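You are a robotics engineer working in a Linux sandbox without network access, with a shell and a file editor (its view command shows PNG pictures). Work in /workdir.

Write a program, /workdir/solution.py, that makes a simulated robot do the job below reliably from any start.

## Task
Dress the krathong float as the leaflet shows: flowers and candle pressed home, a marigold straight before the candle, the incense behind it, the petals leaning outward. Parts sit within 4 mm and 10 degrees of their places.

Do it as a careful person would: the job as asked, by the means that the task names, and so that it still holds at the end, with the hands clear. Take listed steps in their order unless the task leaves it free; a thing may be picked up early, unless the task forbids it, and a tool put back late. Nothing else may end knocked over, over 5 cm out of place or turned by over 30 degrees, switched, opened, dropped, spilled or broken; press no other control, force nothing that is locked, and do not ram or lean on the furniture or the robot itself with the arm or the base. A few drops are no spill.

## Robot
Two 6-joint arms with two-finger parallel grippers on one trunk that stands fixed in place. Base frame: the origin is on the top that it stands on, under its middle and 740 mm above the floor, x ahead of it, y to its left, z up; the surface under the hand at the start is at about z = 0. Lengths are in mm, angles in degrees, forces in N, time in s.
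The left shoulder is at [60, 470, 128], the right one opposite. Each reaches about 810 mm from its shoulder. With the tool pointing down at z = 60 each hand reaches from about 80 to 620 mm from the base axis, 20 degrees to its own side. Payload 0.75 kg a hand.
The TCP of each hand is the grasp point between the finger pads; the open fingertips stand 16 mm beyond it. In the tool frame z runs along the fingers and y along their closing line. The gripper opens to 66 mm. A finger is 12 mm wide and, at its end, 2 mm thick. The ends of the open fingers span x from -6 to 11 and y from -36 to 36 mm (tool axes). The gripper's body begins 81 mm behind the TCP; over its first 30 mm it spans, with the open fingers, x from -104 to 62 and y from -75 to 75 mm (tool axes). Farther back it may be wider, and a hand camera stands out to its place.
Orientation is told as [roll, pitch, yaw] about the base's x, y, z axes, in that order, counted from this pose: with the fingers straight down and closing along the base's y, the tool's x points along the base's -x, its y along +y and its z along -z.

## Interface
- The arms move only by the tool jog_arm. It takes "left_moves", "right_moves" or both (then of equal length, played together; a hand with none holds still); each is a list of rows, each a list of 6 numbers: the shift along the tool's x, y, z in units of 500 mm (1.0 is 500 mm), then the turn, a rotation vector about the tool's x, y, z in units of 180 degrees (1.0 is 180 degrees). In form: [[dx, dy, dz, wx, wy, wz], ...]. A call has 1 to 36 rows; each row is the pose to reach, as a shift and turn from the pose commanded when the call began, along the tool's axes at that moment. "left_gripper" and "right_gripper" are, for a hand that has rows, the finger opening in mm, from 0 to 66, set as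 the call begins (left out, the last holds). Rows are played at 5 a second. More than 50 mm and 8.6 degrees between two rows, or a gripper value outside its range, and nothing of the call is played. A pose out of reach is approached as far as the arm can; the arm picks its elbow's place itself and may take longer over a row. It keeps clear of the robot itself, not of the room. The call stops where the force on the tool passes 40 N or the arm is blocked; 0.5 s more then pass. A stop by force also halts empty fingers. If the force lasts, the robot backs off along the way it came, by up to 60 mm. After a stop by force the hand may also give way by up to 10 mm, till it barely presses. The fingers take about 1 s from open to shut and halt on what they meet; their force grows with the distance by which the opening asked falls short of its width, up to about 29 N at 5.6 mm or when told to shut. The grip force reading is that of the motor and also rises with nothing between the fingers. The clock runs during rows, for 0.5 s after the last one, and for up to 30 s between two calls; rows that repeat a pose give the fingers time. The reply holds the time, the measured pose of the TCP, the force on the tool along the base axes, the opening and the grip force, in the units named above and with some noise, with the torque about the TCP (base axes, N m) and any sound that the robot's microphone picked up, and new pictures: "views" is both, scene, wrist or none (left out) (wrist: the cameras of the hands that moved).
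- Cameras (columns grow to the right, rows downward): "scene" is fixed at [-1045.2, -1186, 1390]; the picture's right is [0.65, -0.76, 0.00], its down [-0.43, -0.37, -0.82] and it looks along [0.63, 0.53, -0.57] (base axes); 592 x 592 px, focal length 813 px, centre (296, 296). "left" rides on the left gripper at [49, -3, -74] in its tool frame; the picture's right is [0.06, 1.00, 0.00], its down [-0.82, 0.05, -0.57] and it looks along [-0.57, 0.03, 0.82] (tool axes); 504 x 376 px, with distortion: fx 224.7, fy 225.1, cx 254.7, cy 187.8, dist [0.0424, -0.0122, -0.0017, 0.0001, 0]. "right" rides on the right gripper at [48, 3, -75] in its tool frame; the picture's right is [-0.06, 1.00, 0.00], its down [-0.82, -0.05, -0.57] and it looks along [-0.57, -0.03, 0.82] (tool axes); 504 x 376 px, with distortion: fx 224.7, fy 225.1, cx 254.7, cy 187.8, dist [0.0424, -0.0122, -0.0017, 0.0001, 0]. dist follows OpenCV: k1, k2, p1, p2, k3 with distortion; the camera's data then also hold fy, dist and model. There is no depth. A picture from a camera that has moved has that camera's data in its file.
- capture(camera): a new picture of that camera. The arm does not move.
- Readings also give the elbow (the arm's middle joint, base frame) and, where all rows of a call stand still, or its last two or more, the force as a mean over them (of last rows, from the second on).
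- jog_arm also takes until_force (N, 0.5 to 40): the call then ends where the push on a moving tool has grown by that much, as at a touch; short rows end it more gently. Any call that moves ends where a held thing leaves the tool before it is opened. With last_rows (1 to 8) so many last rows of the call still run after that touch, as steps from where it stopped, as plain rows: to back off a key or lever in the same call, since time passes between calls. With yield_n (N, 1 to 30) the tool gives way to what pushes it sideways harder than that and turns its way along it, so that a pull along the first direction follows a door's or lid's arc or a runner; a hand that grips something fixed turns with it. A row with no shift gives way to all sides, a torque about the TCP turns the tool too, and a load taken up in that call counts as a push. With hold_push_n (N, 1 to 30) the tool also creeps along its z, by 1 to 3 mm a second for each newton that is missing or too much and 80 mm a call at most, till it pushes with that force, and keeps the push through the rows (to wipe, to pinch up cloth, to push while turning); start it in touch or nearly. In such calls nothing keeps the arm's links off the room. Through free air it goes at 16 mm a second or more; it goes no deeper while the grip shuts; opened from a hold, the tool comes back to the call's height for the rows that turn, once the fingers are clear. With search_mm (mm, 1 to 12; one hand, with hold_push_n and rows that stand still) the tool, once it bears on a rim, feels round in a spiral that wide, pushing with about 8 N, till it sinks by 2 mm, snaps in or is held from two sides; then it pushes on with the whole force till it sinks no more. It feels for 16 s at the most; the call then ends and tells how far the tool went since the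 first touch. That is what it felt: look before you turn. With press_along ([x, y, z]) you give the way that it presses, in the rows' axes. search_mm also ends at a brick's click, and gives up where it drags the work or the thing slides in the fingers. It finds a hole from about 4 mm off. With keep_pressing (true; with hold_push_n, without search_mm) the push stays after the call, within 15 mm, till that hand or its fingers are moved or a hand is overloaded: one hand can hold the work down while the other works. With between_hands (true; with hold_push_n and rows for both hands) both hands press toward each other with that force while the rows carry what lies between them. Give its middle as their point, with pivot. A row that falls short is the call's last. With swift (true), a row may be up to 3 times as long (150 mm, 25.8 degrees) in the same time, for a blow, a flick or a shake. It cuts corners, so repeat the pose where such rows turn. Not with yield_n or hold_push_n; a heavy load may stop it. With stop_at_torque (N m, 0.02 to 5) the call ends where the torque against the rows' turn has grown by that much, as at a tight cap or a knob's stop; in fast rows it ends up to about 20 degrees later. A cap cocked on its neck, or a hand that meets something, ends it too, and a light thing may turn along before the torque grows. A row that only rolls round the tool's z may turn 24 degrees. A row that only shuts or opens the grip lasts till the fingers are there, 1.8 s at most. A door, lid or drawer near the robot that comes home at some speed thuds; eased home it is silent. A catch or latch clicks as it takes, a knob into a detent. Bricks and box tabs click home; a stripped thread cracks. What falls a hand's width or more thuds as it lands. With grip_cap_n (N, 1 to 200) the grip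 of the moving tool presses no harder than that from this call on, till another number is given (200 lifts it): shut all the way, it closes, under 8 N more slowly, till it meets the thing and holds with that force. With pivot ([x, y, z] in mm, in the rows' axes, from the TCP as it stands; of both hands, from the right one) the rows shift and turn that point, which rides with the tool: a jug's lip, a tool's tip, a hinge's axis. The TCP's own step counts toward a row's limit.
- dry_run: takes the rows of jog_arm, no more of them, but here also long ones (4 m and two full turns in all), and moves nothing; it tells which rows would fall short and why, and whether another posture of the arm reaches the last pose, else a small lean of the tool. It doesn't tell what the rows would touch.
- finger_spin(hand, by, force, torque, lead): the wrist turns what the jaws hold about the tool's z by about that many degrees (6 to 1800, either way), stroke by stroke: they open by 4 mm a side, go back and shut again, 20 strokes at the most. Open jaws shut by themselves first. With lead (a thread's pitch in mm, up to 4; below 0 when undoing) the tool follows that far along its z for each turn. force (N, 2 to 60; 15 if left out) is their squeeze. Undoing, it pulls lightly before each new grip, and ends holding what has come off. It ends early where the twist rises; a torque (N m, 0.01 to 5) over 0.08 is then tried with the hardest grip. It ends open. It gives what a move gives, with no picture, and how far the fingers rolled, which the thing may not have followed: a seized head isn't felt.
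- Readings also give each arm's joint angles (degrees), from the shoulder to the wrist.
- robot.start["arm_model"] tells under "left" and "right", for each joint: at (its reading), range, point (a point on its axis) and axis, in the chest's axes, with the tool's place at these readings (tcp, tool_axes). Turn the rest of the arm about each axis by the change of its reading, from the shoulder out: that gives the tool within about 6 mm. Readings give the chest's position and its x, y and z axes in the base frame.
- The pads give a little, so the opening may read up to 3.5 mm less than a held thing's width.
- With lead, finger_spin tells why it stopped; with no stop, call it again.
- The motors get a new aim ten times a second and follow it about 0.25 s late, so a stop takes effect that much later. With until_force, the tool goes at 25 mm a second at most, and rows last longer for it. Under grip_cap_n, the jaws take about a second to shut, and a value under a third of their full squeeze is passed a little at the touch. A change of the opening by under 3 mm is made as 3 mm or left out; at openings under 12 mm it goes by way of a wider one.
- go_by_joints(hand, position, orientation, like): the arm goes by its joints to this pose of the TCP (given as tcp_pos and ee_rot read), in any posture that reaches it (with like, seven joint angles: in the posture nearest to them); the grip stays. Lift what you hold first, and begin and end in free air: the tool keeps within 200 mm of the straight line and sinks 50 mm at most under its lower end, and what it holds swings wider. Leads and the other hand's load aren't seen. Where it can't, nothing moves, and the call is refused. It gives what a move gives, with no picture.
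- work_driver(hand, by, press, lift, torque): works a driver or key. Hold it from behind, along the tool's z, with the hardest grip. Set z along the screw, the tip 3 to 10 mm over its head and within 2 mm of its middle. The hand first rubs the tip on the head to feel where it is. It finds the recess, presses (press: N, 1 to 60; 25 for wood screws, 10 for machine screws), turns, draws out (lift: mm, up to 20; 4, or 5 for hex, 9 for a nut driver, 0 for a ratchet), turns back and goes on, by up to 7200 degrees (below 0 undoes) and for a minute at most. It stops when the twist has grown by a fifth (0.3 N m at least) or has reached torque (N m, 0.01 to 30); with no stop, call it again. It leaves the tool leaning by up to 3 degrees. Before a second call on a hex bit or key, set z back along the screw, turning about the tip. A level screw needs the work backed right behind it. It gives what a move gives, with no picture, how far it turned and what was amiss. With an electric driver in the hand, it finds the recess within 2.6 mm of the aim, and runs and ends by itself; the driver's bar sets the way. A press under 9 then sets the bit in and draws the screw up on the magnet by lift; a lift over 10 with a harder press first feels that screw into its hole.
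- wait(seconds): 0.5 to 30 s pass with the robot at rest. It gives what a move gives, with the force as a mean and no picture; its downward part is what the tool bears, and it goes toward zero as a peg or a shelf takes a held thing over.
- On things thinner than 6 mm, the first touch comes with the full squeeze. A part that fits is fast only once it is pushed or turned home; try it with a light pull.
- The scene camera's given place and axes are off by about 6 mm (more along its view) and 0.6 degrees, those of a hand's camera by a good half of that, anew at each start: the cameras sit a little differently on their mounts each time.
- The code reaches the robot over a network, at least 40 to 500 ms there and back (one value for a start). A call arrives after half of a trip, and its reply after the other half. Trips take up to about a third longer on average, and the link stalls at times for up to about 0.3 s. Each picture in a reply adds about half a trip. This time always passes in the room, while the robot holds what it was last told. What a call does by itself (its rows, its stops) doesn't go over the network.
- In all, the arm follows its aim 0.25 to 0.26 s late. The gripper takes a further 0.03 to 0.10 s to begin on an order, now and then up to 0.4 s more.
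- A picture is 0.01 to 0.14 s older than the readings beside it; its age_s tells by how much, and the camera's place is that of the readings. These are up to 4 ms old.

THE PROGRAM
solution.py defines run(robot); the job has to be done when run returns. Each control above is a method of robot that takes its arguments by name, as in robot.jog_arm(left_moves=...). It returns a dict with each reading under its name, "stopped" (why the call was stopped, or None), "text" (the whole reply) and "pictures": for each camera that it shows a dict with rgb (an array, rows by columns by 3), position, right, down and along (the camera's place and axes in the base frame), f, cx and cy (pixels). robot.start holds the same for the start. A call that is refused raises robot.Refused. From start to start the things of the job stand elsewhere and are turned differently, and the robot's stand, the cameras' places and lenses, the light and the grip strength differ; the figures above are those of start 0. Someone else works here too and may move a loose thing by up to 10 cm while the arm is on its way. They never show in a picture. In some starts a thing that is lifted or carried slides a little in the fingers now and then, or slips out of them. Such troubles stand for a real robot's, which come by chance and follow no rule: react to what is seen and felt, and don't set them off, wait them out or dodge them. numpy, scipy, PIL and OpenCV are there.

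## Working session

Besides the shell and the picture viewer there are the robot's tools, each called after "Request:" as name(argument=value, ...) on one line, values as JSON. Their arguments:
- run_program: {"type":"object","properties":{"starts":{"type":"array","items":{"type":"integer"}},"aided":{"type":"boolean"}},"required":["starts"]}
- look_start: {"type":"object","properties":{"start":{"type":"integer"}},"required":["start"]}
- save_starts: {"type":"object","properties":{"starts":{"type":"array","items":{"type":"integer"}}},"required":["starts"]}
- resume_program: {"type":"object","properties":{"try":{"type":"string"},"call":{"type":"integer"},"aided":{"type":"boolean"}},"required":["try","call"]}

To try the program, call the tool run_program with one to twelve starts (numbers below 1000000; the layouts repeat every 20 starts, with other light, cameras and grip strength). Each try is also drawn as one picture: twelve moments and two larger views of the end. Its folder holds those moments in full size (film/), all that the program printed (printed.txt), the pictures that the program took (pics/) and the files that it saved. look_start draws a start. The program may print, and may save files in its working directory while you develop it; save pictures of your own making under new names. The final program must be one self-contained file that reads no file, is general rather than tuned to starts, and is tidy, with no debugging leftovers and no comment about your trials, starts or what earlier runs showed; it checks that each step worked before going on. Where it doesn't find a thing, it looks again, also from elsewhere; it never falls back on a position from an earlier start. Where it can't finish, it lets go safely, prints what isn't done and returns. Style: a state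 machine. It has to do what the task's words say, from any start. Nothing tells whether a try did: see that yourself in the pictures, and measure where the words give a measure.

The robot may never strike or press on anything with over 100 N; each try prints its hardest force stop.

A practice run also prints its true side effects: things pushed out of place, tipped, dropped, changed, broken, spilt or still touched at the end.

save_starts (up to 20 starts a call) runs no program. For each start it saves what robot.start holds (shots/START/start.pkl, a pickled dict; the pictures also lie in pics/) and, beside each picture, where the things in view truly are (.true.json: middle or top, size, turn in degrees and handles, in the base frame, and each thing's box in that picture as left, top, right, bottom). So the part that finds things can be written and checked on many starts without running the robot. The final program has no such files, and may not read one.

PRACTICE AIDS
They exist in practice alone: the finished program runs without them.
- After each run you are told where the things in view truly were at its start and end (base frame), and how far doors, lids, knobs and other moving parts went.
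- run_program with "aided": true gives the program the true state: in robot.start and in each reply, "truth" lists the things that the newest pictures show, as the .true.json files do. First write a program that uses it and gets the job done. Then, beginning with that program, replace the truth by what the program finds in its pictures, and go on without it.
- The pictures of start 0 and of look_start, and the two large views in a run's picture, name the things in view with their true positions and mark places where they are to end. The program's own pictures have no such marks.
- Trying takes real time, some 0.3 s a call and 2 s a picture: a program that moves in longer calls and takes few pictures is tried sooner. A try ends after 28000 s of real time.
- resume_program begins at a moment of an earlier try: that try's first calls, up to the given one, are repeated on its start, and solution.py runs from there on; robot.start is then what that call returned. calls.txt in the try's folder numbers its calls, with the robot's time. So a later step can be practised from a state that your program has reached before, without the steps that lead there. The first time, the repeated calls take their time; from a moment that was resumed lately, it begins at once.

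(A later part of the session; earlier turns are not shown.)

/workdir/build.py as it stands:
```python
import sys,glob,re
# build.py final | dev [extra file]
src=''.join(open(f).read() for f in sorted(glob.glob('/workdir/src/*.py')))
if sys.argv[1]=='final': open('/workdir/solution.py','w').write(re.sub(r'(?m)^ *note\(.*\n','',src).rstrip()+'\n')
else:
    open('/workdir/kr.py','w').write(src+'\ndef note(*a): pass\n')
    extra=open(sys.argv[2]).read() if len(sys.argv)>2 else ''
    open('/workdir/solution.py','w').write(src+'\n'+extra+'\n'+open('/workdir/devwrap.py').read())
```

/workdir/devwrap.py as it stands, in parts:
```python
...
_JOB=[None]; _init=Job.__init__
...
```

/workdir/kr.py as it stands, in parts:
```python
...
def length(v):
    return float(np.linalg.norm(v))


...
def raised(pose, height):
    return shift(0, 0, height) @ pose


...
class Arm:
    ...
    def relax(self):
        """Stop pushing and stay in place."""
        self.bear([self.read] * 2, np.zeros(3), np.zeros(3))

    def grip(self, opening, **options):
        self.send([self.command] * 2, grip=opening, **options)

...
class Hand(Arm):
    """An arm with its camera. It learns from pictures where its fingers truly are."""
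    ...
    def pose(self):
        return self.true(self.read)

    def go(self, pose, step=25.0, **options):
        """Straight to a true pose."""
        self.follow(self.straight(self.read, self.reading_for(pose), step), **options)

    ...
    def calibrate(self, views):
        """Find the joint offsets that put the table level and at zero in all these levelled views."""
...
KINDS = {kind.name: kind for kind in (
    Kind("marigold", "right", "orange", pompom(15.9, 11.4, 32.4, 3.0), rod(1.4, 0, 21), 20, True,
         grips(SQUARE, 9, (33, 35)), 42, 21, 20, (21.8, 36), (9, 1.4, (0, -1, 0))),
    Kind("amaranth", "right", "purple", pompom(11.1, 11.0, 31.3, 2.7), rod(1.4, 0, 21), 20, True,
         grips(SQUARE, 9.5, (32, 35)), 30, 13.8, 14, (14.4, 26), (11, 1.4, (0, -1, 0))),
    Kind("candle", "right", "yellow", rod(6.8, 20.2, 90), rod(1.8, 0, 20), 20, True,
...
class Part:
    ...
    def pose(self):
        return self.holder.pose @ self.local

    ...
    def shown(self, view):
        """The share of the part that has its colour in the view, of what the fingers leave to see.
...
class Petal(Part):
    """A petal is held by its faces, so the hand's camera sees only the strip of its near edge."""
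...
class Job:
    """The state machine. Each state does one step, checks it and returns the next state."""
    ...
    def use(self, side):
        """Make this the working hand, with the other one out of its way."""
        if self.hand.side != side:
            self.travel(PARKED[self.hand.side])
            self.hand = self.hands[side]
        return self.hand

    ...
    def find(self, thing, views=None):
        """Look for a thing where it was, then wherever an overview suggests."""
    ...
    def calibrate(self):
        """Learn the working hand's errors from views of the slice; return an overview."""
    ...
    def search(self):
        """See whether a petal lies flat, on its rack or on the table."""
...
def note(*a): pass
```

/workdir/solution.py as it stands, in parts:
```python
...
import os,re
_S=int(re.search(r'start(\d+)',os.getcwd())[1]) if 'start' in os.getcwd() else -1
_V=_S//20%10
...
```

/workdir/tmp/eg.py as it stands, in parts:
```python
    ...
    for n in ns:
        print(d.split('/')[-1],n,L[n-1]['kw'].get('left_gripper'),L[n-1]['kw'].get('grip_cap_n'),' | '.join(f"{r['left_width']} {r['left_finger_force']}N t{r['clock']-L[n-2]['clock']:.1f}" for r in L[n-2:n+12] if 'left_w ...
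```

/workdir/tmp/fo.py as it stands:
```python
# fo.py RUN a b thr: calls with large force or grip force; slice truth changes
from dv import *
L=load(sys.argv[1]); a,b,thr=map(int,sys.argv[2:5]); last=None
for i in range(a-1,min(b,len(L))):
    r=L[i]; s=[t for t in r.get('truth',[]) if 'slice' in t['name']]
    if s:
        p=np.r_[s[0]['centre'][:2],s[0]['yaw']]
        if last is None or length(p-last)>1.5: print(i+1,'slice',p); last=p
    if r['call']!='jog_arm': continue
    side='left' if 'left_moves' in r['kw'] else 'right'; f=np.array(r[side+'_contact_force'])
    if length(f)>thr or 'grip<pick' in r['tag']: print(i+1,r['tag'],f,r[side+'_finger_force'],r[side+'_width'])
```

Request:
run_program(starts=[200,220,240,260,280,300,239,259,279], aided=true)

```text
start 200: the program ran to its end; ended at 74 s after 43 calls; force stops 0; side effects: none; picture: runs/044_start200/film.png
truly, at the start (base frame, mm): banana trunk slice middle [354.0, 21.0, 18.0], turned -28.0 degrees; folded leaf petal middle [256.0, 346.0, 28.0], turned 93.0 degrees; folded leaf petal middle [244.0, 240.0, 50.0], turned -90.0 degrees; folded leaf petal middle [302.0, 330.0, 50.0], turned -90.0 degrees; folded leaf petal middle [302.0, 240.0, 50.0], turned -90.0 degrees; folded leaf petal middle [360.0, 330.0, 50.0], turned -90.0 degrees; folded leaf petal middle [360.0, 240.0, 50.0], turned -90.0 degrees; folded leaf petal middle [418.0, 330.0, 50.0], turned -90.0 degrees; folded leaf petal middle [418.0, 240.0, 50.0], turned -90.0 degrees; incense stick middle [360.0, -359.0, 74.0], turned -61.0 degrees; incense stick middle [403.0, -335.0, 74.0], turned -61.0 degrees; incense stick middle [447.0, -311.0, 74.0], turned -61.0 degrees; marigold flower middle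 [241.0, -152.0, 28.0], turned -98.0 degrees; globe amaranth flower middle [233.0, -207.0, 27.0], turned -98.0 degrees; marigold flower middle [296.0, -161.0, 28.0], turned -98.0 degrees; globe amaranth flower middle [288.0, -215.0, 27.0], turned -98.0 degrees
truly, at the end (base frame, mm): banana trunk slice middle [354.0, 21.0, 18.0], turned -28.0 degrees; folded leaf petal middle [253.0, 339.0, 28.0], turned 92.0 degrees; folded leaf petal middle [246.0, 234.0, 50.0], turned -89.0 degrees; folded leaf petal middle [301.0, 326.0, 50.0], turned -89.0 degrees; folded leaf petal middle [360.0, 327.0, 50.0], turned -89.0 degrees; folded leaf petal middle [362.0, 237.0, 50.0], turned -89.0 degrees; folded leaf petal middle [417.0, 328.0, 50.0], turned -89.0 degrees; folded leaf petal middle [419.0, 239.0, 50.0], turned -89.0 degrees; incense stick middle [360.0, -359.0, 74.0], turned -61.0 degrees; incense stick middle [403.0, -335.0, 74.0], turned -61.0 degrees; incense stick middle [447.0, -311.0, 74.0], turned -61.0 degrees; marigold flower middle [241.0, -152.0, 28.0], turned -98.0 degrees; globe amaranth flower middle [233.0, -207.0, 27.0], turned -98.0 degrees; marigold flower middle [296.0, -161.0, 28.0], turned -98.0 degrees; globe amaranth flower middle [288.0, -215.0, 27.0], turned -98.0 degrees; marigold flower middle [350.0, -169.0, 28.0], turned -98.0 degrees
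[40] V 0 /workdir/runs/044_start200
[40] lifted 43.2 5.0

start 220: the program ran to its end; ended at 75 s after 45 calls; force stops 0; side effects: none; picture: runs/044_start220/film.png
truly, at the start (base frame, mm): banana trunk slice middle [354.0, 21.0, 18.0], turned -28.0 degrees; folded leaf petal middle [256.0, 346.0, 28.0], turned 93.0 degrees; folded leaf petal middle [302.0, 330.0, 50.0], turned -90.0 degrees; folded leaf petal middle [302.0, 240.0, 50.0], turned -90.0 degrees; folded leaf petal middle [360.0, 330.0, 50.0], turned -90.0 degrees; folded leaf petal middle [360.0, 240.0, 50.0], turned -90.0 degrees; folded leaf petal middle [418.0, 330.0, 50.0], turned -90.0 degrees; folded leaf petal middle [418.0, 240.0, 50.0], turned -90.0 degrees; incense stick middle [360.0, -359.0, 74.0], turned -61.0 degrees; marigold flower middle [241.0, -152.0, 28.0], turned -98.0 degrees; globe amaranth flower middle [233.0, -207.0, 27.0], turned -98.0 degrees; marigold flower middle [296.0, -161.0, 28.0], turned -98.0 degrees; globe amaranth flower middle [288.0, -215.0, 27.0], turned -98.0 degrees; marigold flower middle [350.0, -169.0, 28.0], turned -98.0 degrees; globe amaranth flower middle [342.0, -223.0, 27.0], turned -98.0 degrees; marigold flower middle [405.0, -177.0, 28.0], turned -98.0 degrees
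truly, at the end (base frame, mm): banana trunk slice middle [354.0, 21.0, 18.0], turned -28.0 degrees; folded leaf petal middle [253.0, 339.0, 28.0], turned 92.0 degrees; folded leaf petal middle [245.0, 235.0, 50.0], turned -89.0 degrees; folded leaf petal middle [302.0, 326.0, 50.0], turned -89.0 degrees; folded leaf petal middle [304.0, 236.0, 50.0], turned -89.0 degrees; folded leaf petal middle [360.0, 327.0, 50.0], turned -89.0 degrees; folded leaf petal middle [362.0, 237.0, 50.0], turned -89.0 degrees; folded leaf petal middle [418.0, 329.0, 50.0], turned -89.0 degrees; folded leaf petal middle [420.0, 239.0, 50.0], turned -89.0 degrees; incense stick middle [360.0, -359.0, 74.0], turned -61.0 degrees; incense stick middle [403.0, -335.0, 74.0], turned -61.0 degrees; incense stick middle [447.0, -311.0, 74.0], turned -61.0 degrees; marigold flower middle [241.0, -152.0, 28.0], turned -98.0 degrees; globe amaranth flower middle [233.0, -207.0, 27.0], turned -98.0 degrees; marigold flower middle [296.0, -161.0, 28.0], turned -98.0 degrees; globe amaranth flower middle [288.0, -215.0, 27.0], turned -98.0 degrees
[40] lifted 43.6 4.8
[42] harder 42.2 5.7

start 240: the program ran to its end; ended at 75 s after 45 calls; force stops 0; side effects: none; picture: runs/044_start240/film.png
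truly, at the start (base frame, mm): banana trunk slice middle [354.0, 21.0, 18.0], turned -28.0 degrees; folded leaf petal middle [256.0, 346.0, 28.0], turned 93.0 degrees; folded leaf petal middle [244.0, 240.0, 50.0], turned -90.0 degrees; folded leaf petal middle [302.0, 330.0, 50.0], turned -90.0 degrees; folded leaf petal middle [302.0, 240.0, 50.0], turned -90.0 degrees; folded leaf petal middle [360.0, 330.0, 50.0], turned -90.0 degrees; folded leaf petal middle [360.0, 240.0, 50.0], turned -90.0 degrees; folded leaf petal middle [418.0, 330.0, 50.0], turned -90.0 degrees; folded leaf petal middle [418.0, 240.0, 50.0], turned -90.0 degrees; incense stick middle [360.0, -359.0, 74.0], turned -61.0 degrees; incense stick middle [403.0, -335.0, 74.0], turned -61.0 degrees; incense stick middle [447.0, -311.0, 74.0], turned -61.0 degrees; marigold flower middle [241.0, -152.0, 28.0], turned -98.0 degrees; globe amaranth flower middle [233.0, -207.0, 27.0], turned -98.0 degrees; marigold flower middle [296.0, -161.0, 28.0], turned -98.0 degrees; globe amaranth flower middle [288.0, -215.0, 27.0], turned -98.0 degrees
truly, at the end (base frame, mm): banana trunk slice middle [354.0, 21.0, 18.0], turned -28.0 degrees; folded leaf petal middle [253.0, 338.0, 28.0], turned 90.0 degrees; folded leaf petal middle [247.0, 232.0, 50.0], turned -88.0 degrees; folded leaf petal middle [302.0, 324.0, 50.0], turned -88.0 degrees; folded leaf petal middle [305.0, 234.0, 50.0], turned -88.0 degrees; folded leaf petal middle [360.0, 326.0, 50.0], turned -88.0 degrees; folded leaf petal middle [363.0, 236.0, 50.0], turned -88.0 degrees; folded leaf petal middle [418.0, 328.0, 50.0], turned -88.0 degrees; folded leaf petal middle [421.0, 238.0, 50.0], turned -88.0 degrees; incense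 stick middle [360.0, -359.0, 74.0], turned -61.0 degrees; incense stick middle [403.0, -335.0, 74.0], turned -61.0 degrees; incense stick middle [447.0, -311.0, 74.0], turned -61.0 degrees; marigold flower middle [241.0, -152.0, 28.0], turned -98.0 degrees; globe amaranth flower middle [233.0, -207.0, 27.0], turned -98.0 degrees; marigold flower middle [296.0, -161.0, 28.0], turned -98.0 degrees; globe amaranth flower middle [288.0, -215.0, 27.0], turned -98.0 degrees
[40] lifted 43.5 3.8
[42] harder 42.1 5.3

start 260: the program ran to its end; ended at 91 s after 45 calls; force stops 0; side effects: none; picture: runs/044_start260/film.png
truly, at the start (base frame, mm): banana trunk slice middle [354.0, 21.0, 18.0], turned -28.0 degrees; folded leaf petal middle [256.0, 346.0, 28.0], turned 93.0 degrees; folded leaf petal middle [244.0, 240.0, 50.0], turned -90.0 degrees; folded leaf petal middle [302.0, 330.0, 50.0], turned -90.0 degrees; folded leaf petal middle [302.0, 240.0, 50.0], turned -90.0 degrees; folded leaf petal middle [360.0, 330.0, 50.0], turned -90.0 degrees; folded leaf petal middle [360.0, 240.0, 50.0], turned -90.0 degrees; folded leaf petal middle [418.0, 330.0, 50.0], turned -90.0 degrees; folded leaf petal middle [418.0, 240.0, 50.0], turned -90.0 degrees; incense stick middle [360.0, -359.0, 74.0], turned -61.0 degrees; incense stick middle [403.0, -335.0, 74.0], turned -61.0 degrees; incense stick middle [447.0, -311.0, 74.0], turned -61.0 degrees; marigold flower middle [241.0, -152.0, 28.0], turned -98.0 degrees; globe amaranth flower middle [233.0, -207.0, 27.0], turned -98.0 degrees; marigold flower middle [296.0, -161.0, 28.0], turned -98.0 degrees; globe amaranth flower middle [288.0, -215.0, 27.0], turned -98.0 degrees
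truly, at the end (base frame, mm): banana trunk slice middle [354.0, 21.0, 18.0], turned -28.0 degrees; folded leaf petal middle [254.0, 339.0, 28.0], turned 90.0 degrees; folded leaf petal middle [246.0, 234.0, 50.0], turned -88.0 degrees; folded leaf petal middle [302.0, 325.0, 50.0], turned -88.0 degrees; folded leaf petal middle [360.0, 327.0, 50.0], turned -88.0 degrees; folded leaf petal middle [362.0, 237.0, 50.0], turned -88.0 degrees; folded leaf petal middle [418.0, 328.0, 50.0], turned -88.0 degrees; folded leaf petal middle [420.0, 238.0, 50.0], turned -88.0 degrees; incense stick middle [360.0, -359.0, 74.0], turned -61.0 degrees; incense stick middle [403.0, -335.0, 74.0], turned -61.0 degrees; incense stick middle [447.0, -311.0, 74.0], turned -61.0 degrees; marigold flower middle [241.0, -152.0, 28.0], turned -98.0 degrees; globe amaranth flower middle [233.0, -207.0, 27.0], turned -98.0 degrees; marigold flower middle [296.0, -161.0, 28.0], turned -98.0 degrees; globe amaranth flower middle [288.0, -215.0, 27.0], turned -98.0 degrees; marigold flower middle [350.0, -169.0, 28.0], turned -98.0 degrees
[40] lifted 43.5 3.9
[42] harder 42.2 5.8

start 280: the program ran to its end; ended at 73 s after 40 calls; force stops 0; side effects: none; picture: runs/044_start280/film.png
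truly, at the start (base frame, mm): banana trunk slice middle [354.0, 21.0, 18.0], turned -28.0 degrees; folded leaf petal middle [256.0, 346.0, 28.0], turned 93.0 degrees; folded leaf petal middle [244.0, 240.0, 50.0], turned -90.0 degrees; folded leaf petal middle [302.0, 330.0, 50.0], turned -90.0 degrees; folded leaf petal middle [302.0, 240.0, 50.0], turned -90.0 degrees; folded leaf petal middle [360.0, 330.0, 50.0], turned -90.0 degrees; folded leaf petal middle [360.0, 240.0, 50.0], turned -90.0 degrees; folded leaf petal middle [418.0, 330.0, 50.0], turned -90.0 degrees; folded leaf petal middle [418.0, 240.0, 50.0], turned -90.0 degrees; incense stick middle [360.0, -359.0, 74.0], turned -61.0 degrees; incense stick middle [403.0, -335.0, 74.0], turned -61.0 degrees; incense stick middle [447.0, -311.0, 74.0], turned -61.0 degrees; marigold flower middle [241.0, -152.0, 28.0], turned -98.0 degrees; globe amaranth flower middle [233.0, -207.0, 27.0], turned -98.0 degrees; marigold flower middle [296.0, -161.0, 28.0], turned -98.0 degrees; globe amaranth flower middle [288.0, -215.0, 27.0], turned -98.0 degrees
truly, at the end (base frame, mm): banana trunk slice middle [354.0, 21.0, 18.0], turned -28.0 degrees; folded leaf petal middle [256.0, 346.0, 28.0], turned 93.0 degrees; folded leaf petal middle [244.0, 240.0, 50.0], turned -90.0 degrees; folded leaf petal middle [302.0, 330.0, 50.0], turned -90.0 degrees; folded leaf petal middle [302.0, 240.0, 50.0], turned -90.0 degrees; folded leaf petal middle [360.0, 330.0, 50.0], turned -90.0 degrees; folded leaf petal middle [360.0, 240.0, 50.0], turned -90.0 degrees; folded leaf petal middle [418.0, 330.0, 50.0], turned -90.0 degrees; folded leaf petal middle [418.0, 240.0, 50.0], turned -90.0 degrees; incense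 stick middle [360.0, -359.0, 74.0], turned -61.0 degrees; incense stick middle [403.0, -335.0, 74.0], turned -61.0 degrees; incense stick middle [447.0, -311.0, 74.0], turned -61.0 degrees; marigold flower middle [241.0, -152.0, 28.0], turned -98.0 degrees; globe amaranth flower middle [233.0, -207.0, 27.0], turned -98.0 degrees; marigold flower middle [296.0, -161.0, 28.0], turned -98.0 degrees; globe amaranth flower middle [288.0, -215.0, 27.0], turned -98.0 degrees
TypeError: 'NoneType' object is not subscriptable

start 300: the program ran to its end; ended at 185 s after 48 calls; force stops 0; side effects: none; picture: runs/044_start300/film.png
truly, at the start (base frame, mm): banana trunk slice middle [354.0, 21.0, 18.0], turned -28.0 degrees; folded leaf petal middle [256.0, 346.0, 28.0], turned 93.0 degrees; folded leaf petal middle [244.0, 240.0, 50.0], turned -90.0 degrees; folded leaf petal middle [302.0, 330.0, 50.0], turned -90.0 degrees; folded leaf petal middle [302.0, 240.0, 50.0], turned -90.0 degrees; folded leaf petal middle [360.0, 330.0, 50.0], turned -90.0 degrees; folded leaf petal middle [360.0, 240.0, 50.0], turned -90.0 degrees; folded leaf petal middle [418.0, 330.0, 50.0], turned -90.0 degrees; folded leaf petal middle [418.0, 240.0, 50.0], turned -90.0 degrees; incense stick middle [360.0, -359.0, 74.0], turned -61.0 degrees; incense stick middle [403.0, -335.0, 74.0], turned -61.0 degrees; incense stick middle [447.0, -311.0, 74.0], turned -61.0 degrees; marigold flower middle [241.0, -152.0, 28.0], turned -98.0 degrees; globe amaranth flower middle [233.0, -207.0, 27.0], turned -98.0 degrees; marigold flower middle [296.0, -161.0, 28.0], turned -98.0 degrees; globe amaranth flower middle [288.0, -215.0, 27.0], turned -98.0 degrees
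truly, at the end (base frame, mm): banana trunk slice middle [354.0, 21.0, 18.0], turned -28.0 degrees; folded leaf petal middle [254.0, 342.0, 28.0], turned 93.0 degrees; folded leaf petal middle [245.0, 238.0, 50.0], turned -89.0 degrees; folded leaf petal middle [302.0, 328.0, 50.0], turned -89.0 degrees; folded leaf petal middle [303.0, 238.0, 50.0], turned -89.0 degrees; folded leaf petal middle [360.0, 329.0, 50.0], turned -89.0 degrees; folded leaf petal middle [361.0, 239.0, 50.0], turned -89.0 degrees; folded leaf petal middle [418.0, 330.0, 50.0], turned -89.0 degrees; folded leaf petal middle [419.0, 240.0, 50.0], turned -89.0 degrees; incense stick middle [360.0, -359.0, 74.0], turned -61.0 degrees; incense stick middle [403.0, -335.0, 74.0], turned -61.0 degrees; incense stick middle [447.0, -311.0, 74.0], turned -61.0 degrees; marigold flower middle [241.0, -152.0, 28.0], turned -98.0 degrees; globe amaranth flower middle [233.0, -207.0, 27.0], turned -98.0 degrees; marigold flower middle [296.0, -161.0, 28.0], turned -98.0 degrees; globe amaranth flower middle [288.0, -215.0, 27.0], turned -98.0 degrees
[44] wait 43.6 4.6
[45] wait 43.6 4.8

start 239: the program ran to its end; ended at 81 s after 46 calls; force stops 0; side effects: none; picture: runs/044_start239/film.png
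truly, at the start (base frame, mm): banana trunk slice middle [360.0, 90.0, 18.0], turned -121.0 degrees; folded leaf petal middle [244.0, 347.0, 50.0], turned -69.0 degrees; folded leaf petal middle [298.0, 368.0, 50.0], turned -69.0 degrees; folded leaf petal middle [330.0, 284.0, 50.0], turned -69.0 degrees; folded leaf petal middle [352.0, 389.0, 50.0], turned -69.0 degrees; folded leaf petal middle [384.0, 305.0, 50.0], turned -69.0 degrees; folded leaf petal middle [411.0, 397.0, 28.0], turned -68.0 degrees; folded leaf petal middle [438.0, 326.0, 50.0], turned -69.0 degrees; incense stick middle [350.0, -291.0, 74.0], turned -71.0 degrees; incense stick middle [397.0, -275.0, 74.0], turned -71.0 degrees; incense stick middle [445.0, -259.0, 74.0], turned -71.0 degrees; marigold flower middle [223.0, -119.0, 28.0], turned -87.0 degrees; globe amaranth flower middle [226.0, -174.0, 27.0], turned -87.0 degrees; marigold flower middle [277.0, -116.0, 28.0], turned -87.0 degrees; globe amaranth flower middle [280.0, -171.0, 27.0], turned -87.0 degrees; marigold flower middle [332.0, -113.0, 28.0], turned -87.0 degrees
truly, at the end (base frame, mm): banana trunk slice middle [360.0, 90.0, 18.0], turned -121.0 degrees; folded leaf petal middle [243.0, 347.0, 50.0], turned -68.0 degrees; folded leaf petal middle [276.0, 263.0, 50.0], turned -68.0 degrees; folded leaf petal middle [297.0, 368.0, 50.0], turned -68.0 degrees; folded leaf petal middle [330.0, 285.0, 50.0], turned -68.0 degrees; folded leaf petal middle [350.0, 390.0, 50.0], turned -68.0 degrees; folded leaf petal middle [384.0, 306.0, 50.0], turned -68.0 degrees; folded leaf petal middle [411.0, 394.0, 28.0], turned -69.0 degrees; folded leaf petal middle [437.0, 327.0, 50.0], turned -68.0 degrees; incense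 stick middle [350.0, -291.0, 74.0], turned -71.0 degrees; incense stick middle [397.0, -275.0, 74.0], turned -71.0 degrees; incense stick middle [445.0, -259.0, 74.0], turned -71.0 degrees; marigold flower middle [223.0, -119.0, 28.0], turned -87.0 degrees; globe amaranth flower middle [226.0, -174.0, 27.0], turned -87.0 degrees; marigold flower middle [277.0, -116.0, 28.0], turned -87.0 degrees; globe amaranth flower middle [280.0, -171.0, 27.0], turned -87.0 degrees
[41] lifted 43.5 5.5
[43] harder 43.5 5.2

start 259: the program ran to its end; ended at 83 s after 46 calls; force stops 0; side effects: none; picture: runs/044_start259/film.png
truly, at the start (base frame, mm): banana trunk slice middle [360.0, 90.0, 18.0], turned -121.0 degrees; folded leaf petal middle [244.0, 347.0, 50.0], turned -69.0 degrees; folded leaf petal middle [276.0, 263.0, 50.0], turned -69.0 degrees; folded leaf petal middle [298.0, 368.0, 50.0], turned -69.0 degrees; folded leaf petal middle [330.0, 284.0, 50.0], turned -69.0 degrees; folded leaf petal middle [352.0, 389.0, 50.0], turned -69.0 degrees; folded leaf petal middle [384.0, 305.0, 50.0], turned -69.0 degrees; folded leaf petal middle [411.0, 397.0, 28.0], turned -68.0 degrees; folded leaf petal middle [438.0, 326.0, 50.0], turned -69.0 degrees; incense stick middle [350.0, -291.0, 74.0], turned -71.0 degrees; incense stick middle [397.0, -275.0, 74.0], turned -71.0 degrees; incense stick middle [445.0, -259.0, 74.0], turned -71.0 degrees; marigold flower middle [223.0, -119.0, 28.0], turned -87.0 degrees; globe amaranth flower middle [226.0, -174.0, 27.0], turned -87.0 degrees; marigold flower middle [277.0, -116.0, 28.0], turned -87.0 degrees; globe amaranth flower middle [280.0, -171.0, 27.0], turned -87.0 degrees
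truly, at the end (base frame, mm): banana trunk slice middle [360.0, 90.0, 18.0], turned -121.0 degrees; folded leaf petal middle [246.0, 347.0, 50.0], turned -70.0 degrees; folded leaf petal middle [277.0, 263.0, 50.0], turned -70.0 degrees; folded leaf petal middle [301.0, 367.0, 50.0], turned -70.0 degrees; folded leaf petal middle [331.0, 283.0, 50.0], turned -70.0 degrees; folded leaf petal middle [355.0, 387.0, 50.0], turned -70.0 degrees; folded leaf petal middle [386.0, 302.0, 50.0], turned -70.0 degrees; folded leaf petal middle [414.0, 393.0, 28.0], turned -68.0 degrees; folded leaf petal middle [440.0, 322.0, 50.0], turned -70.0 degrees; incense stick middle [350.0, -291.0, 74.0], turned -71.0 degrees; incense stick middle [397.0, -275.0, 74.0], turned -71.0 degrees; incense stick middle [445.0, -259.0, 74.0], turned -71.0 degrees; marigold flower middle [223.0, -119.0, 28.0], turned -87.0 degrees; globe amaranth flower middle [226.0, -174.0, 27.0], turned -87.0 degrees; marigold flower middle [277.0, -116.0, 28.0], turned -87.0 degrees; globe amaranth flower middle [280.0, -171.0, 27.0], turned -87.0 degrees
[41] lifted 42.9 4.6
[43] harder 41.6 6.4

start 279: the program ran to its end; ended at 84 s after 46 calls; force stops 0; side effects: none; picture: runs/044_start279/film.png
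truly, at the start (base frame, mm): banana trunk slice middle [360.0, 90.0, 18.0], turned -121.0 degrees; folded leaf petal middle [244.0, 347.0, 50.0], turned -69.0 degrees; folded leaf petal middle [276.0, 263.0, 50.0], turned -69.0 degrees; folded leaf petal middle [298.0, 368.0, 50.0], turned -69.0 degrees; folded leaf petal middle [330.0, 284.0, 50.0], turned -69.0 degrees; folded leaf petal middle [352.0, 389.0, 50.0], turned -69.0 degrees; folded leaf petal middle [384.0, 305.0, 50.0], turned -69.0 degrees; folded leaf petal middle [411.0, 397.0, 28.0], turned -68.0 degrees; folded leaf petal middle [438.0, 326.0, 50.0], turned -69.0 degrees; incense stick middle [350.0, -291.0, 74.0], turned -71.0 degrees; incense stick middle [397.0, -275.0, 74.0], turned -71.0 degrees; marigold flower middle [223.0, -119.0, 28.0], turned -87.0 degrees; globe amaranth flower middle [226.0, -174.0, 27.0], turned -87.0 degrees; marigold flower middle [277.0, -116.0, 28.0], turned -87.0 degrees; globe amaranth flower middle [280.0, -171.0, 27.0], turned -87.0 degrees; marigold flower middle [332.0, -113.0, 28.0], turned -87.0 degrees
truly, at the end (base frame, mm): banana trunk slice middle [360.0, 90.0, 18.0], turned -121.0 degrees; folded leaf petal middle [242.0, 347.0, 50.0], turned -68.0 degrees; folded leaf petal middle [275.0, 263.0, 50.0], turned -68.0 degrees; folded leaf petal middle [296.0, 368.0, 50.0], turned -68.0 degrees; folded leaf petal middle [329.0, 285.0, 50.0], turned -68.0 degrees; folded leaf petal middle [350.0, 390.0, 50.0], turned -68.0 degrees; folded leaf petal middle [383.0, 306.0, 50.0], turned -68.0 degrees; folded leaf petal middle [410.0, 395.0, 28.0], turned -71.0 degrees; folded leaf petal middle [437.0, 327.0, 50.0], turned -68.0 degrees;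 incense stick middle [350.0, -291.0, 74.0], turned -71.0 degrees; incense stick middle [397.0, -275.0, 74.0], turned -71.0 degrees; incense stick middle [445.0, -259.0, 74.0], turned -71.0 degrees; marigold flower middle [223.0, -119.0, 28.0], turned -87.0 degrees; globe amaranth flower middle [226.0, -174.0, 27.0], turned -87.0 degrees; marigold flower middle [277.0, -116.0, 28.0], turned -87.0 degrees; globe amaranth flower middle [280.0, -171.0, 27.0], turned -87.0 degrees
[41] lifted 43.8 5.7
[43] harder 43.8 5.3
```

```bash
cd /workdir && tail -32 runs/044_start280/notes.txt | cut -c1-200; awk -F'[][]' '$2>=444 && $2<=486' runs/043_start80/notes.txt | grep -v -E "agree|slice \[" | cut -c1-170; cd tmp; python fo.py 043_start80 370 637 11 | cut -c1-170
```

```text
[33] locate [87, 80] 74 10 [-2.2  2.3 -1.1] [-0.3  0.2  2.9 -0.6  0.4  0.2]
[33] == take_up
[33] edge grip 28.25 [-32.4 -12.9 142.6   0.   50.2 -36.5]
[33] TROUBLE the fallen petal cannot be reached False
[33] == recover
[37] agree 350.0 81 84 19 0 0.0
[37] slice [362.2  26.5] -27.0 trim [ 0.2  0.  -0.1] n 254 doubt [0.96, 0.85, 0.7, 0.29, 0.3, 0.14]
[37] == choose
[40] agree 308.0 50 93 20 0 0.0
[40] slice [357.3  29.7] -27.6 trim [0.8 0.  3.7] n 228 doubt [1.1, 1.05, 0.8, 0.36, 0.36, 0.16]
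[40] Traceback (most recent call last):
  File "solution.py", line 2128, in run
    try: _run(rec)
         ~~~~^^^^^
  File "solution.py", line 2068, in run
    Job(robot).run()
    ~~~~~~~~~~~~~~^^
  File "solution.py", line 1529, in run
    state = state()
  File "solution.py", line 1717, in choose
    if length(self.bench.station(self.hand) - self.slice.pose[:3, 3]) > 25 + 15 * self.drags:
              ~~~~~~~~~~~~~~~~~~^^^^^^^^^^^
  File "solution.py", line 1462, in station
    ways = self.rack_gap(here + (places - here) * np.linspace(0.15, 1, 12)[:, None, None])
  File "solution.py", line 1455, in rack_gap
    return np.min([outside(np.abs(apply(inverse(rack.pose), places)[..., :2]) - rack.half)
                                        ~~~~~~~^^^^^^^^^^^
  File "solution.py", line 70, in inverse
    out[:3, :3] = pose[:3, :3].T
                  ~~~~^^^^^^^^
TypeError: 'NoneType' object is not subscriptable

[444] in hand [-0.   4.5 -0.3  0.  -0.  -0. ] slide 0.86 28 30 [ 0.1 -0.2  0.2]
[444] off [-0.1 -0.5  3.2] turn [-1.   0.7 -0.4]
[444] == enter
[445] creep [ 0.9  0.1 -0.4] left over [ 1.1 -0.6  0.2]
[445] probe [-1.1  0.6 -3.7] [-1.6 -2.6  0.1]
[445] entered [-1.1  0.6 -3.7] [-1.6 -2.6  0.1]
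[445] == sink
[446] sunk -7.39 [2.2 1.5 1.7] 4.6
[447] sunk -9.4 [-0.3  2.   2.4] 4.6
[448] sunk -16.7 [0.1 0.3 3. ] 4.6
[448] == press
[449] press 7 [ -0.5  -3.5 -18.2  -1.1  -0.1   0.4] [-0.4  0.2  4.5] False -22.11
[450] press 11 [ -0.5  -2.9 -18.8  -0.8  -0.3   0.3] [-2.  -2.2 15.3] False -22.71
[450] == release
[452] == inspect
[454] beyond 0.07
[454] after True 0.9
[454] == choose
[457] == search
[467] petal rack [340.5 293.6] -0.9 trim [ 0.4 -0.   0.7] n 165 doubt [1.23, 1.38, 0.68, 0.35, 0.3, 0.27]
[469] petal rack [339.8 293. ] -1.1 trim [1.4 0.2 0.7] n 193 doubt [1.01, 1.49, 0.58, 0.41, 0.29, 0.2]
[471] petal rack [341.4 292.7] -1.3 trim [1.8 0.2 0.3] n 126 doubt [1.38, 1.67, 0.88, 0.45, 0.38, 0.22]
[471] == choose
[471] == draw_slice
[480] == choose
[480] == pick
[480] petal pick cost 0.0 [430.4 335.7   8. ] [ -22.9    4.7  117.3    6.9   45.6 -116. ] 61.18
[482] petal rack [342.4 294.8] -0.9 trim [-0.7  0.2  0.3] n 125 doubt [0.94, 0.75, 0.53, 0.41, 0.46, 0.25]
[482] moved [0.7 2.7 0.  0.  0.  0.3] shown 0.99
[485] creep [ 1.7  0.6 -1.2] left over [-1.3  0.3  0.3]
[486] width 4.8 [ 1.   0.3 -1.4  0.8  0.4 -0.5]
[486] == draw_out
370 slice [260. -16. -37.]
391 lean_on<take_up [-6.2  4.  11.5] 0.1 65.6
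419 lean_on<take_up [-6.6  6.4 14.8] 0.0 65.3
449 slice [261. -20. -38.]
450 bear<push<press [-2.  -2.2 15.3] 18.7 4.6
475 bear<drag<draw_slice [-0.5 -1.9 18. ] 0.5 12.1
476 slice [219. 100. -39.]
476 bear<drag<draw_slice [  3.3 -11.9  18.3] 0.4 12.1
486 grip<pick [-0.2 -0.4  3.9] 17.3 4.8
499 go<sink [-1.   1.9 11. ] 17.7 4.8
508 grip<pick [-1.  -0.6  0.4] 19.5 4.8
530 grip<pick [-3.4  0.7  0.9] 17.3 4.8
552 grip<pick [-0.3 -0.6 -0.5] 19.0 4.8
575 grip<pick [-2.6  0.4  2.7] 20.4 4.6
598 grip<pick [-2.5  1.9 -0.2] 19.3 4.6
619 grip<pick [-1.5  2.5  0.9] 17.7 4.9
```

```bash
cd /workdir && grep -E "FOUND|locate|edge" runs/044_start280/notes.txt runs/044_start260/notes.txt | cut -c1-200; echo 'def run(robot):
    pass' > solution.py; sed -n 1,5p runs/043_start80/calls.txt | cut -c1-150; grep -E "^ *(392|393|420|421|452)\b" runs/043_start80/calls.txt | cut -c1-150
```

```text
runs/044_start280/notes.txt:[29] FOUND [261. 349.] 0.0 28.6 0
runs/044_start280/notes.txt:[31] locate [84, 74] 76 0 [-7.8 -1.7  0.2] [ 0.1  1.7  6.6 -3.4 -0.3 -0.2]
runs/044_start280/notes.txt:[33] locate [87, 80] 74 10 [-2.2  2.3 -1.1] [-0.3  0.2  2.9 -0.6  0.4  0.2]
runs/044_start280/notes.txt:[33] edge grip 28.25 [-32.4 -12.9 142.6   0.   50.2 -36.5]
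runs/044_start260/notes.txt:[29] FOUND [261. 349.] 0.0 28.6 1
runs/044_start260/notes.txt:[31] locate [88, 76] 78 0 [-7.8 -1.6  0.1] [ 0.   1.3  5.4 -2.7 -0.4 -0.2]
runs/044_start260/notes.txt:[33] locate [86, 75] 76 12 [-2.2  2.3 -1. ] [-0.5  0.5  4.8 -0.5  0.4  0.3]
runs/044_start260/notes.txt:[33] edge grip 0.0 [-32.3 -12.7 142.5   0.   50.2 -35.6]
runs/044_start260/notes.txt:[35] locate [109, 101] 93 23 [0. 0. 0.] [-0.8 -0.3  0.3 -0.2  0.4  0.2]
runs/044_start260/notes.txt:[39] edge width 45.6 [ 2.4 -4.3 -0.7  0.5  1.1 -0.2]
1 2.8 s jog_arm
2 6.1 s jog_arm
3 6.2 s capture
4 9.3 s jog_arm
5 9.4 s capture
392 599.8 s jog_arm
393 602.0 s jog_arm
420 653.3 s jog_arm
421 655.8 s jog_arm
452 708.6 s jog_arm
```

Request:
resume_program(try="043_start80", call=421, aided=true)

```text
start 80: the program ran to its end; ended at 656 s after 0 calls; force stops 0; side effects: krathong petal broken; krathong petal is still touched; picture: runs/045_start80/film.png
truly, at the start (base frame, mm): banana trunk slice middle [354.0, 21.0, 18.0], turned -28.0 degrees; folded leaf petal middle [256.0, 346.0, 28.0], turned 93.0 degrees; folded leaf petal middle [244.0, 240.0, 50.0], turned -90.0 degrees; folded leaf petal middle [302.0, 330.0, 50.0], turned -90.0 degrees; folded leaf petal middle [302.0, 240.0, 50.0], turned -90.0 degrees; folded leaf petal middle [360.0, 330.0, 50.0], turned -90.0 degrees; folded leaf petal middle [360.0, 240.0, 50.0], turned -90.0 degrees; folded leaf petal middle [418.0, 330.0, 50.0], turned -90.0 degrees; folded leaf petal middle [418.0, 240.0, 50.0], turned -90.0 degrees; incense stick middle [360.0, -359.0, 74.0], turned -61.0 degrees; incense stick middle [403.0, -335.0, 74.0], turned -61.0 degrees; incense stick middle [447.0,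 -311.0, 74.0], turned -61.0 degrees; marigold flower middle [241.0, -152.0, 28.0], turned -98.0 degrees; globe amaranth flower middle [233.0, -207.0, 27.0], turned -98.0 degrees; marigold flower middle [296.0, -161.0, 28.0], turned -98.0 degrees; globe amaranth flower middle [288.0, -215.0, 27.0], turned -98.0 degrees
truly, at the end (base frame, mm): banana trunk slice middle [260.0, -16.0, 18.0], turned -37.0 degrees; folded leaf petal middle [220.0, 341.0, 74.0], turned 93.0 degrees; folded leaf petal middle [241.0, 247.0, 50.0], turned -92.0 degrees; folded leaf petal middle [302.0, 335.0, 50.0], turned -92.0 degrees; folded leaf petal middle [299.0, 245.0, 50.0], turned -92.0 degrees; folded leaf petal middle [360.0, 333.0, 50.0], turned -92.0 degrees; folded leaf petal middle [357.0, 243.0, 50.0], turned -92.0 degrees; folded leaf petal middle [418.0, 331.0, 50.0], turned -92.0 degrees; folded leaf petal middle [415.0, 242.0, 50.0], turned -92.0 degrees; incense stick middle [252.0, 8.0, 84.0], turned 162.0 degrees; incense stick middle [270.0, 1.0, 84.0], turned -37.0 degrees; incense stick middle [285.0, -16.0, 84.0], turned -13.0 degrees; marigold flower middle [218.0, 15.0, 38.0], turned -154.0 degrees; globe amaranth flower middle [313.0, -8.0, 37.0], turned -112.0 degrees; marigold flower middle [303.0, -48.0, 38.0], turned -119.0 degrees; globe amaranth flower middle [268.0, -69.0, 37.0], turned 21.0 degrees
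```

Request:
resume_program(try="043_start80", call=395, aided=true)

```text
start 80: the program ran to its end; ended at 605 s after 0 calls; force stops 0; side effects: krathong petal broken; picture: runs/046_start80/film.png
truly, at the start (base frame, mm): banana trunk slice middle [354.0, 21.0, 18.0], turned -28.0 degrees; folded leaf petal middle [256.0, 346.0, 28.0], turned 93.0 degrees; folded leaf petal middle [244.0, 240.0, 50.0], turned -90.0 degrees; folded leaf petal middle [302.0, 330.0, 50.0], turned -90.0 degrees; folded leaf petal middle [302.0, 240.0, 50.0], turned -90.0 degrees; folded leaf petal middle [360.0, 330.0, 50.0], turned -90.0 degrees; folded leaf petal middle [360.0, 240.0, 50.0], turned -90.0 degrees; folded leaf petal middle [418.0, 330.0, 50.0], turned -90.0 degrees; folded leaf petal middle [418.0, 240.0, 50.0], turned -90.0 degrees; incense stick middle [360.0, -359.0, 74.0], turned -61.0 degrees; incense stick middle [403.0, -335.0, 74.0], turned -61.0 degrees; incense stick middle [447.0, -311.0, 74.0], turned -61.0 degrees; marigold flower middle [241.0, -152.0, 28.0], turned -98.0 degrees; globe amaranth flower middle [233.0, -207.0, 27.0], turned -98.0 degrees; marigold flower middle [296.0, -161.0, 28.0], turned -98.0 degrees; globe amaranth flower middle [288.0, -215.0, 27.0], turned -98.0 degrees
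truly, at the end (base frame, mm): banana trunk slice middle [260.0, -16.0, 18.0], turned -37.0 degrees; folded leaf petal middle [241.0, 344.0, 28.0], turned 94.0 degrees; folded leaf petal middle [243.0, 243.0, 50.0], turned -91.0 degrees; folded leaf petal middle [302.0, 332.0, 50.0], turned -91.0 degrees; folded leaf petal middle [301.0, 242.0, 50.0], turned -91.0 degrees; folded leaf petal middle [360.0, 332.0, 50.0], turned -91.0 degrees; folded leaf petal middle [359.0, 242.0, 50.0], turned -91.0 degrees; folded leaf petal middle [418.0, 331.0, 50.0], turned -91.0 degrees; folded leaf petal middle [417.0, 241.0, 50.0], turned -91.0 degrees; incense stick middle [252.0, 8.0, 84.0], turned 162.0 degrees; incense stick middle [270.0, 1.0, 84.0], turned -37.0 degrees; incense stick middle [285.0, -16.0, 84.0], turned -13.0 degrees; marigold flower middle [218.0, 15.0, 38.0], turned -154.0 degrees; globe amaranth flower middle [313.0, -8.0, 37.0], turned -112.0 degrees; marigold flower middle [303.0, -48.0, 38.0], turned -119.0 degrees; globe amaranth flower middle [268.0, -69.0, 37.0], turned 21.0 degrees
```

Request:
resume_program(try="043_start80", call=392, aided=true)

```text
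start 80: the program ran to its end; ended at 600 s after 0 calls; force stops 0; side effects: petal block is still touched; krathong petal is still touched; picture: runs/047_start80/film.png
truly, at the start (base frame, mm): banana trunk slice middle [354.0, 21.0, 18.0], turned -28.0 degrees; folded leaf petal middle [256.0, 346.0, 28.0], turned 93.0 degrees; folded leaf petal middle [244.0, 240.0, 50.0], turned -90.0 degrees; folded leaf petal middle [302.0, 330.0, 50.0], turned -90.0 degrees; folded leaf petal middle [302.0, 240.0, 50.0], turned -90.0 degrees; folded leaf petal middle [360.0, 330.0, 50.0], turned -90.0 degrees; folded leaf petal middle [360.0, 240.0, 50.0], turned -90.0 degrees; folded leaf petal middle [418.0, 330.0, 50.0], turned -90.0 degrees; folded leaf petal middle [418.0, 240.0, 50.0], turned -90.0 degrees; incense stick middle [360.0, -359.0, 74.0], turned -61.0 degrees; incense stick middle [403.0, -335.0, 74.0], turned -61.0 degrees; incense stick middle [447.0, -311.0, 74.0], turned -61.0 degrees; marigold flower middle [241.0, -152.0, 28.0], turned -98.0 degrees; globe amaranth flower middle [233.0, -207.0, 27.0], turned -98.0 degrees; marigold flower middle [296.0, -161.0, 28.0], turned -98.0 degrees; globe amaranth flower middle [288.0, -215.0, 27.0], turned -98.0 degrees
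truly, at the end (base frame, mm): banana trunk slice middle [260.0, -16.0, 18.0], turned -37.0 degrees; folded leaf petal middle [257.0, 342.0, 28.0], turned 92.0 degrees; folded leaf petal middle [243.0, 243.0, 50.0], turned -91.0 degrees; folded leaf petal middle [302.0, 332.0, 50.0], turned -91.0 degrees; folded leaf petal middle [301.0, 242.0, 50.0], turned -91.0 degrees; folded leaf petal middle [360.0, 332.0, 50.0], turned -91.0 degrees; folded leaf petal middle [359.0, 242.0, 50.0], turned -91.0 degrees; folded leaf petal middle [418.0, 331.0, 50.0], turned -91.0 degrees; folded leaf petal middle [417.0, 241.0, 50.0], turned -91.0 degrees; incense stick middle [252.0, 8.0, 84.0], turned 162.0 degrees; incense stick middle [270.0, 1.0, 84.0], turned -37.0 degrees; incense stick middle [285.0, -16.0, 84.0], turned -13.0 degrees; marigold flower middle [218.0, 15.0, 38.0], turned -154.0 degrees; globe amaranth flower middle [313.0, -8.0, 37.0], turned -112.0 degrees; marigold flower middle [303.0, -48.0, 38.0], turned -119.0 degrees; globe amaranth flower middle [268.0, -69.0, 37.0], turned 21.0 degrees
```

```bash
cd /workdir && cat > tmp/x_edge.py <<'E'
import os,re
_S=int(re.search(r'start(\d+)',os.getcwd())[1]) if 'start' in os.getcwd() else -1
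_V=_S//20%10
def survey(self):
    self.use('left'); views=self.calibrate(); self.find(self.bench.racks[2],views)
    self.surveyed=['left','right']; self.kind=KINDS['petal']; return self.search
Job.survey=survey
def offer(self):
    h=self.hand; r=_LOG[-1]; note('V',_V,'lifted',r['left_width'],r['left_finger_force'])
    if _V in (0,1):
        h.go(raised(self.back,(30,100)[_V]),6); h.grip(66); self.robot.wait(seconds=1); return None
    h.go(self.back,6); h.grip(66); h.go(raised(h.pose,50),10); return None
Job.offer=offer
Job.recover=lambda self:None
_lean=Hand.lean_on
def lean_on(self,*a,**k):
    _JOB[0].back=raised(self.pose,2); _lean(self,*a,**k)
    if _V>1:
        z=self.pose[2,3]; self.relax()
        for _ in range(3):
            if self.pose[2,3]<z+(0,0,1.5,2.5,3.5)[_V]-.5: self.go(raised(self.pose,z+(0,0,1.5,2.5,3.5)[_V]-self.pose[2,3]),3,touching=True)
        note('up',self.pose[2,3]-z); self.up=self.pose[2,3]-z
Hand.lean_on=lean_on
Job.report=lambda self:note('up',getattr(self.hand,'up',0),self.trouble)
_claim=Petal.claim
def claim(self,views,place):
    note('claim',self.pose[:2,3],[round(self.shown(v),2) for v in views],round(length((self.pose[:3,3]-place)[:2]))); return _claim(self,views,place)
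Petal.claim=claim
E
python build.py dev tmp/x_edge.py; grep -h "slide" runs/043_start80/notes.txt | awk '{for(i=1;i<=NF;i++) if($i=="slide" && $(i+1)>1) print}' | head; echo; grep -h "in hand" runs/043_start80/notes.txt | cut -c1-60 | awk 'NR%3==0' | head -30
```

```text
[71] in hand [-0.4 -0.2 -0.1 -0.1  0.2 -0. ] slide 0.0 45 57
[94] in hand [ 0.2  0.  -0.2  0.  -1.   0. ] slide 0.0 18 26
[146] in hand [-0.3  0.1 -0.2  0.5 -0.6  0. ] slide 0.0 24 3
[178] in hand [ 0.3 -0.1 -0.1 -0.3 -0.  -0. ] slide 0.0 19 2
[221] in hand [ 0.2 -0.1 -0.2 -0.2 -1.7 -0. ] slide 0.0 14 2
[248] in hand [-0.3  0.5 -0.   1.9 -0.2  0. ] slide 0.0 20 2
[292] in hand [ 1.2 -0.1 -0.2  0.1 -0.2 -0. ] slide 0.0 89 9
[321] in hand [ 0.9 -0.1  0.3  0.5 -0.7 -0. ] slide 0.0 60 7
[355] in hand [-0.1 -0.1 -0.   0.  -0.3 -0. ] slide 0.0 31 3
[439] in hand [-0.   4.5 -0.3  0.  -0.1  0. ] slide 0.86 31 
[489] in hand [ 0.  -1.3  0.1  0.2  0.  -0. ] slide 0.11 13 
[511] in hand [-0.  -1.1  0.3  0.1  0.   0. ] slide 0.07 25 
[533] in hand [-0.1 -0.9 -0.3 -0.2  0.1  0.1] slide 0.14 31 
[555] in hand [-0.2  1.   0.2  0.2  0.  -0.1] slide 0.07 31 
[579] in hand [ 0.1 -1.1  0.3  0.3 -0.  -0. ] slide 0.07 17 
[601] in hand [-0.1  1.2  0.5  0.4 -0.2 -0.1] slide 0.05 31 
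[622] in hand [-0.1  0.4  0.2 -0.  -0.1 -0. ] slide 0.06 31 
```

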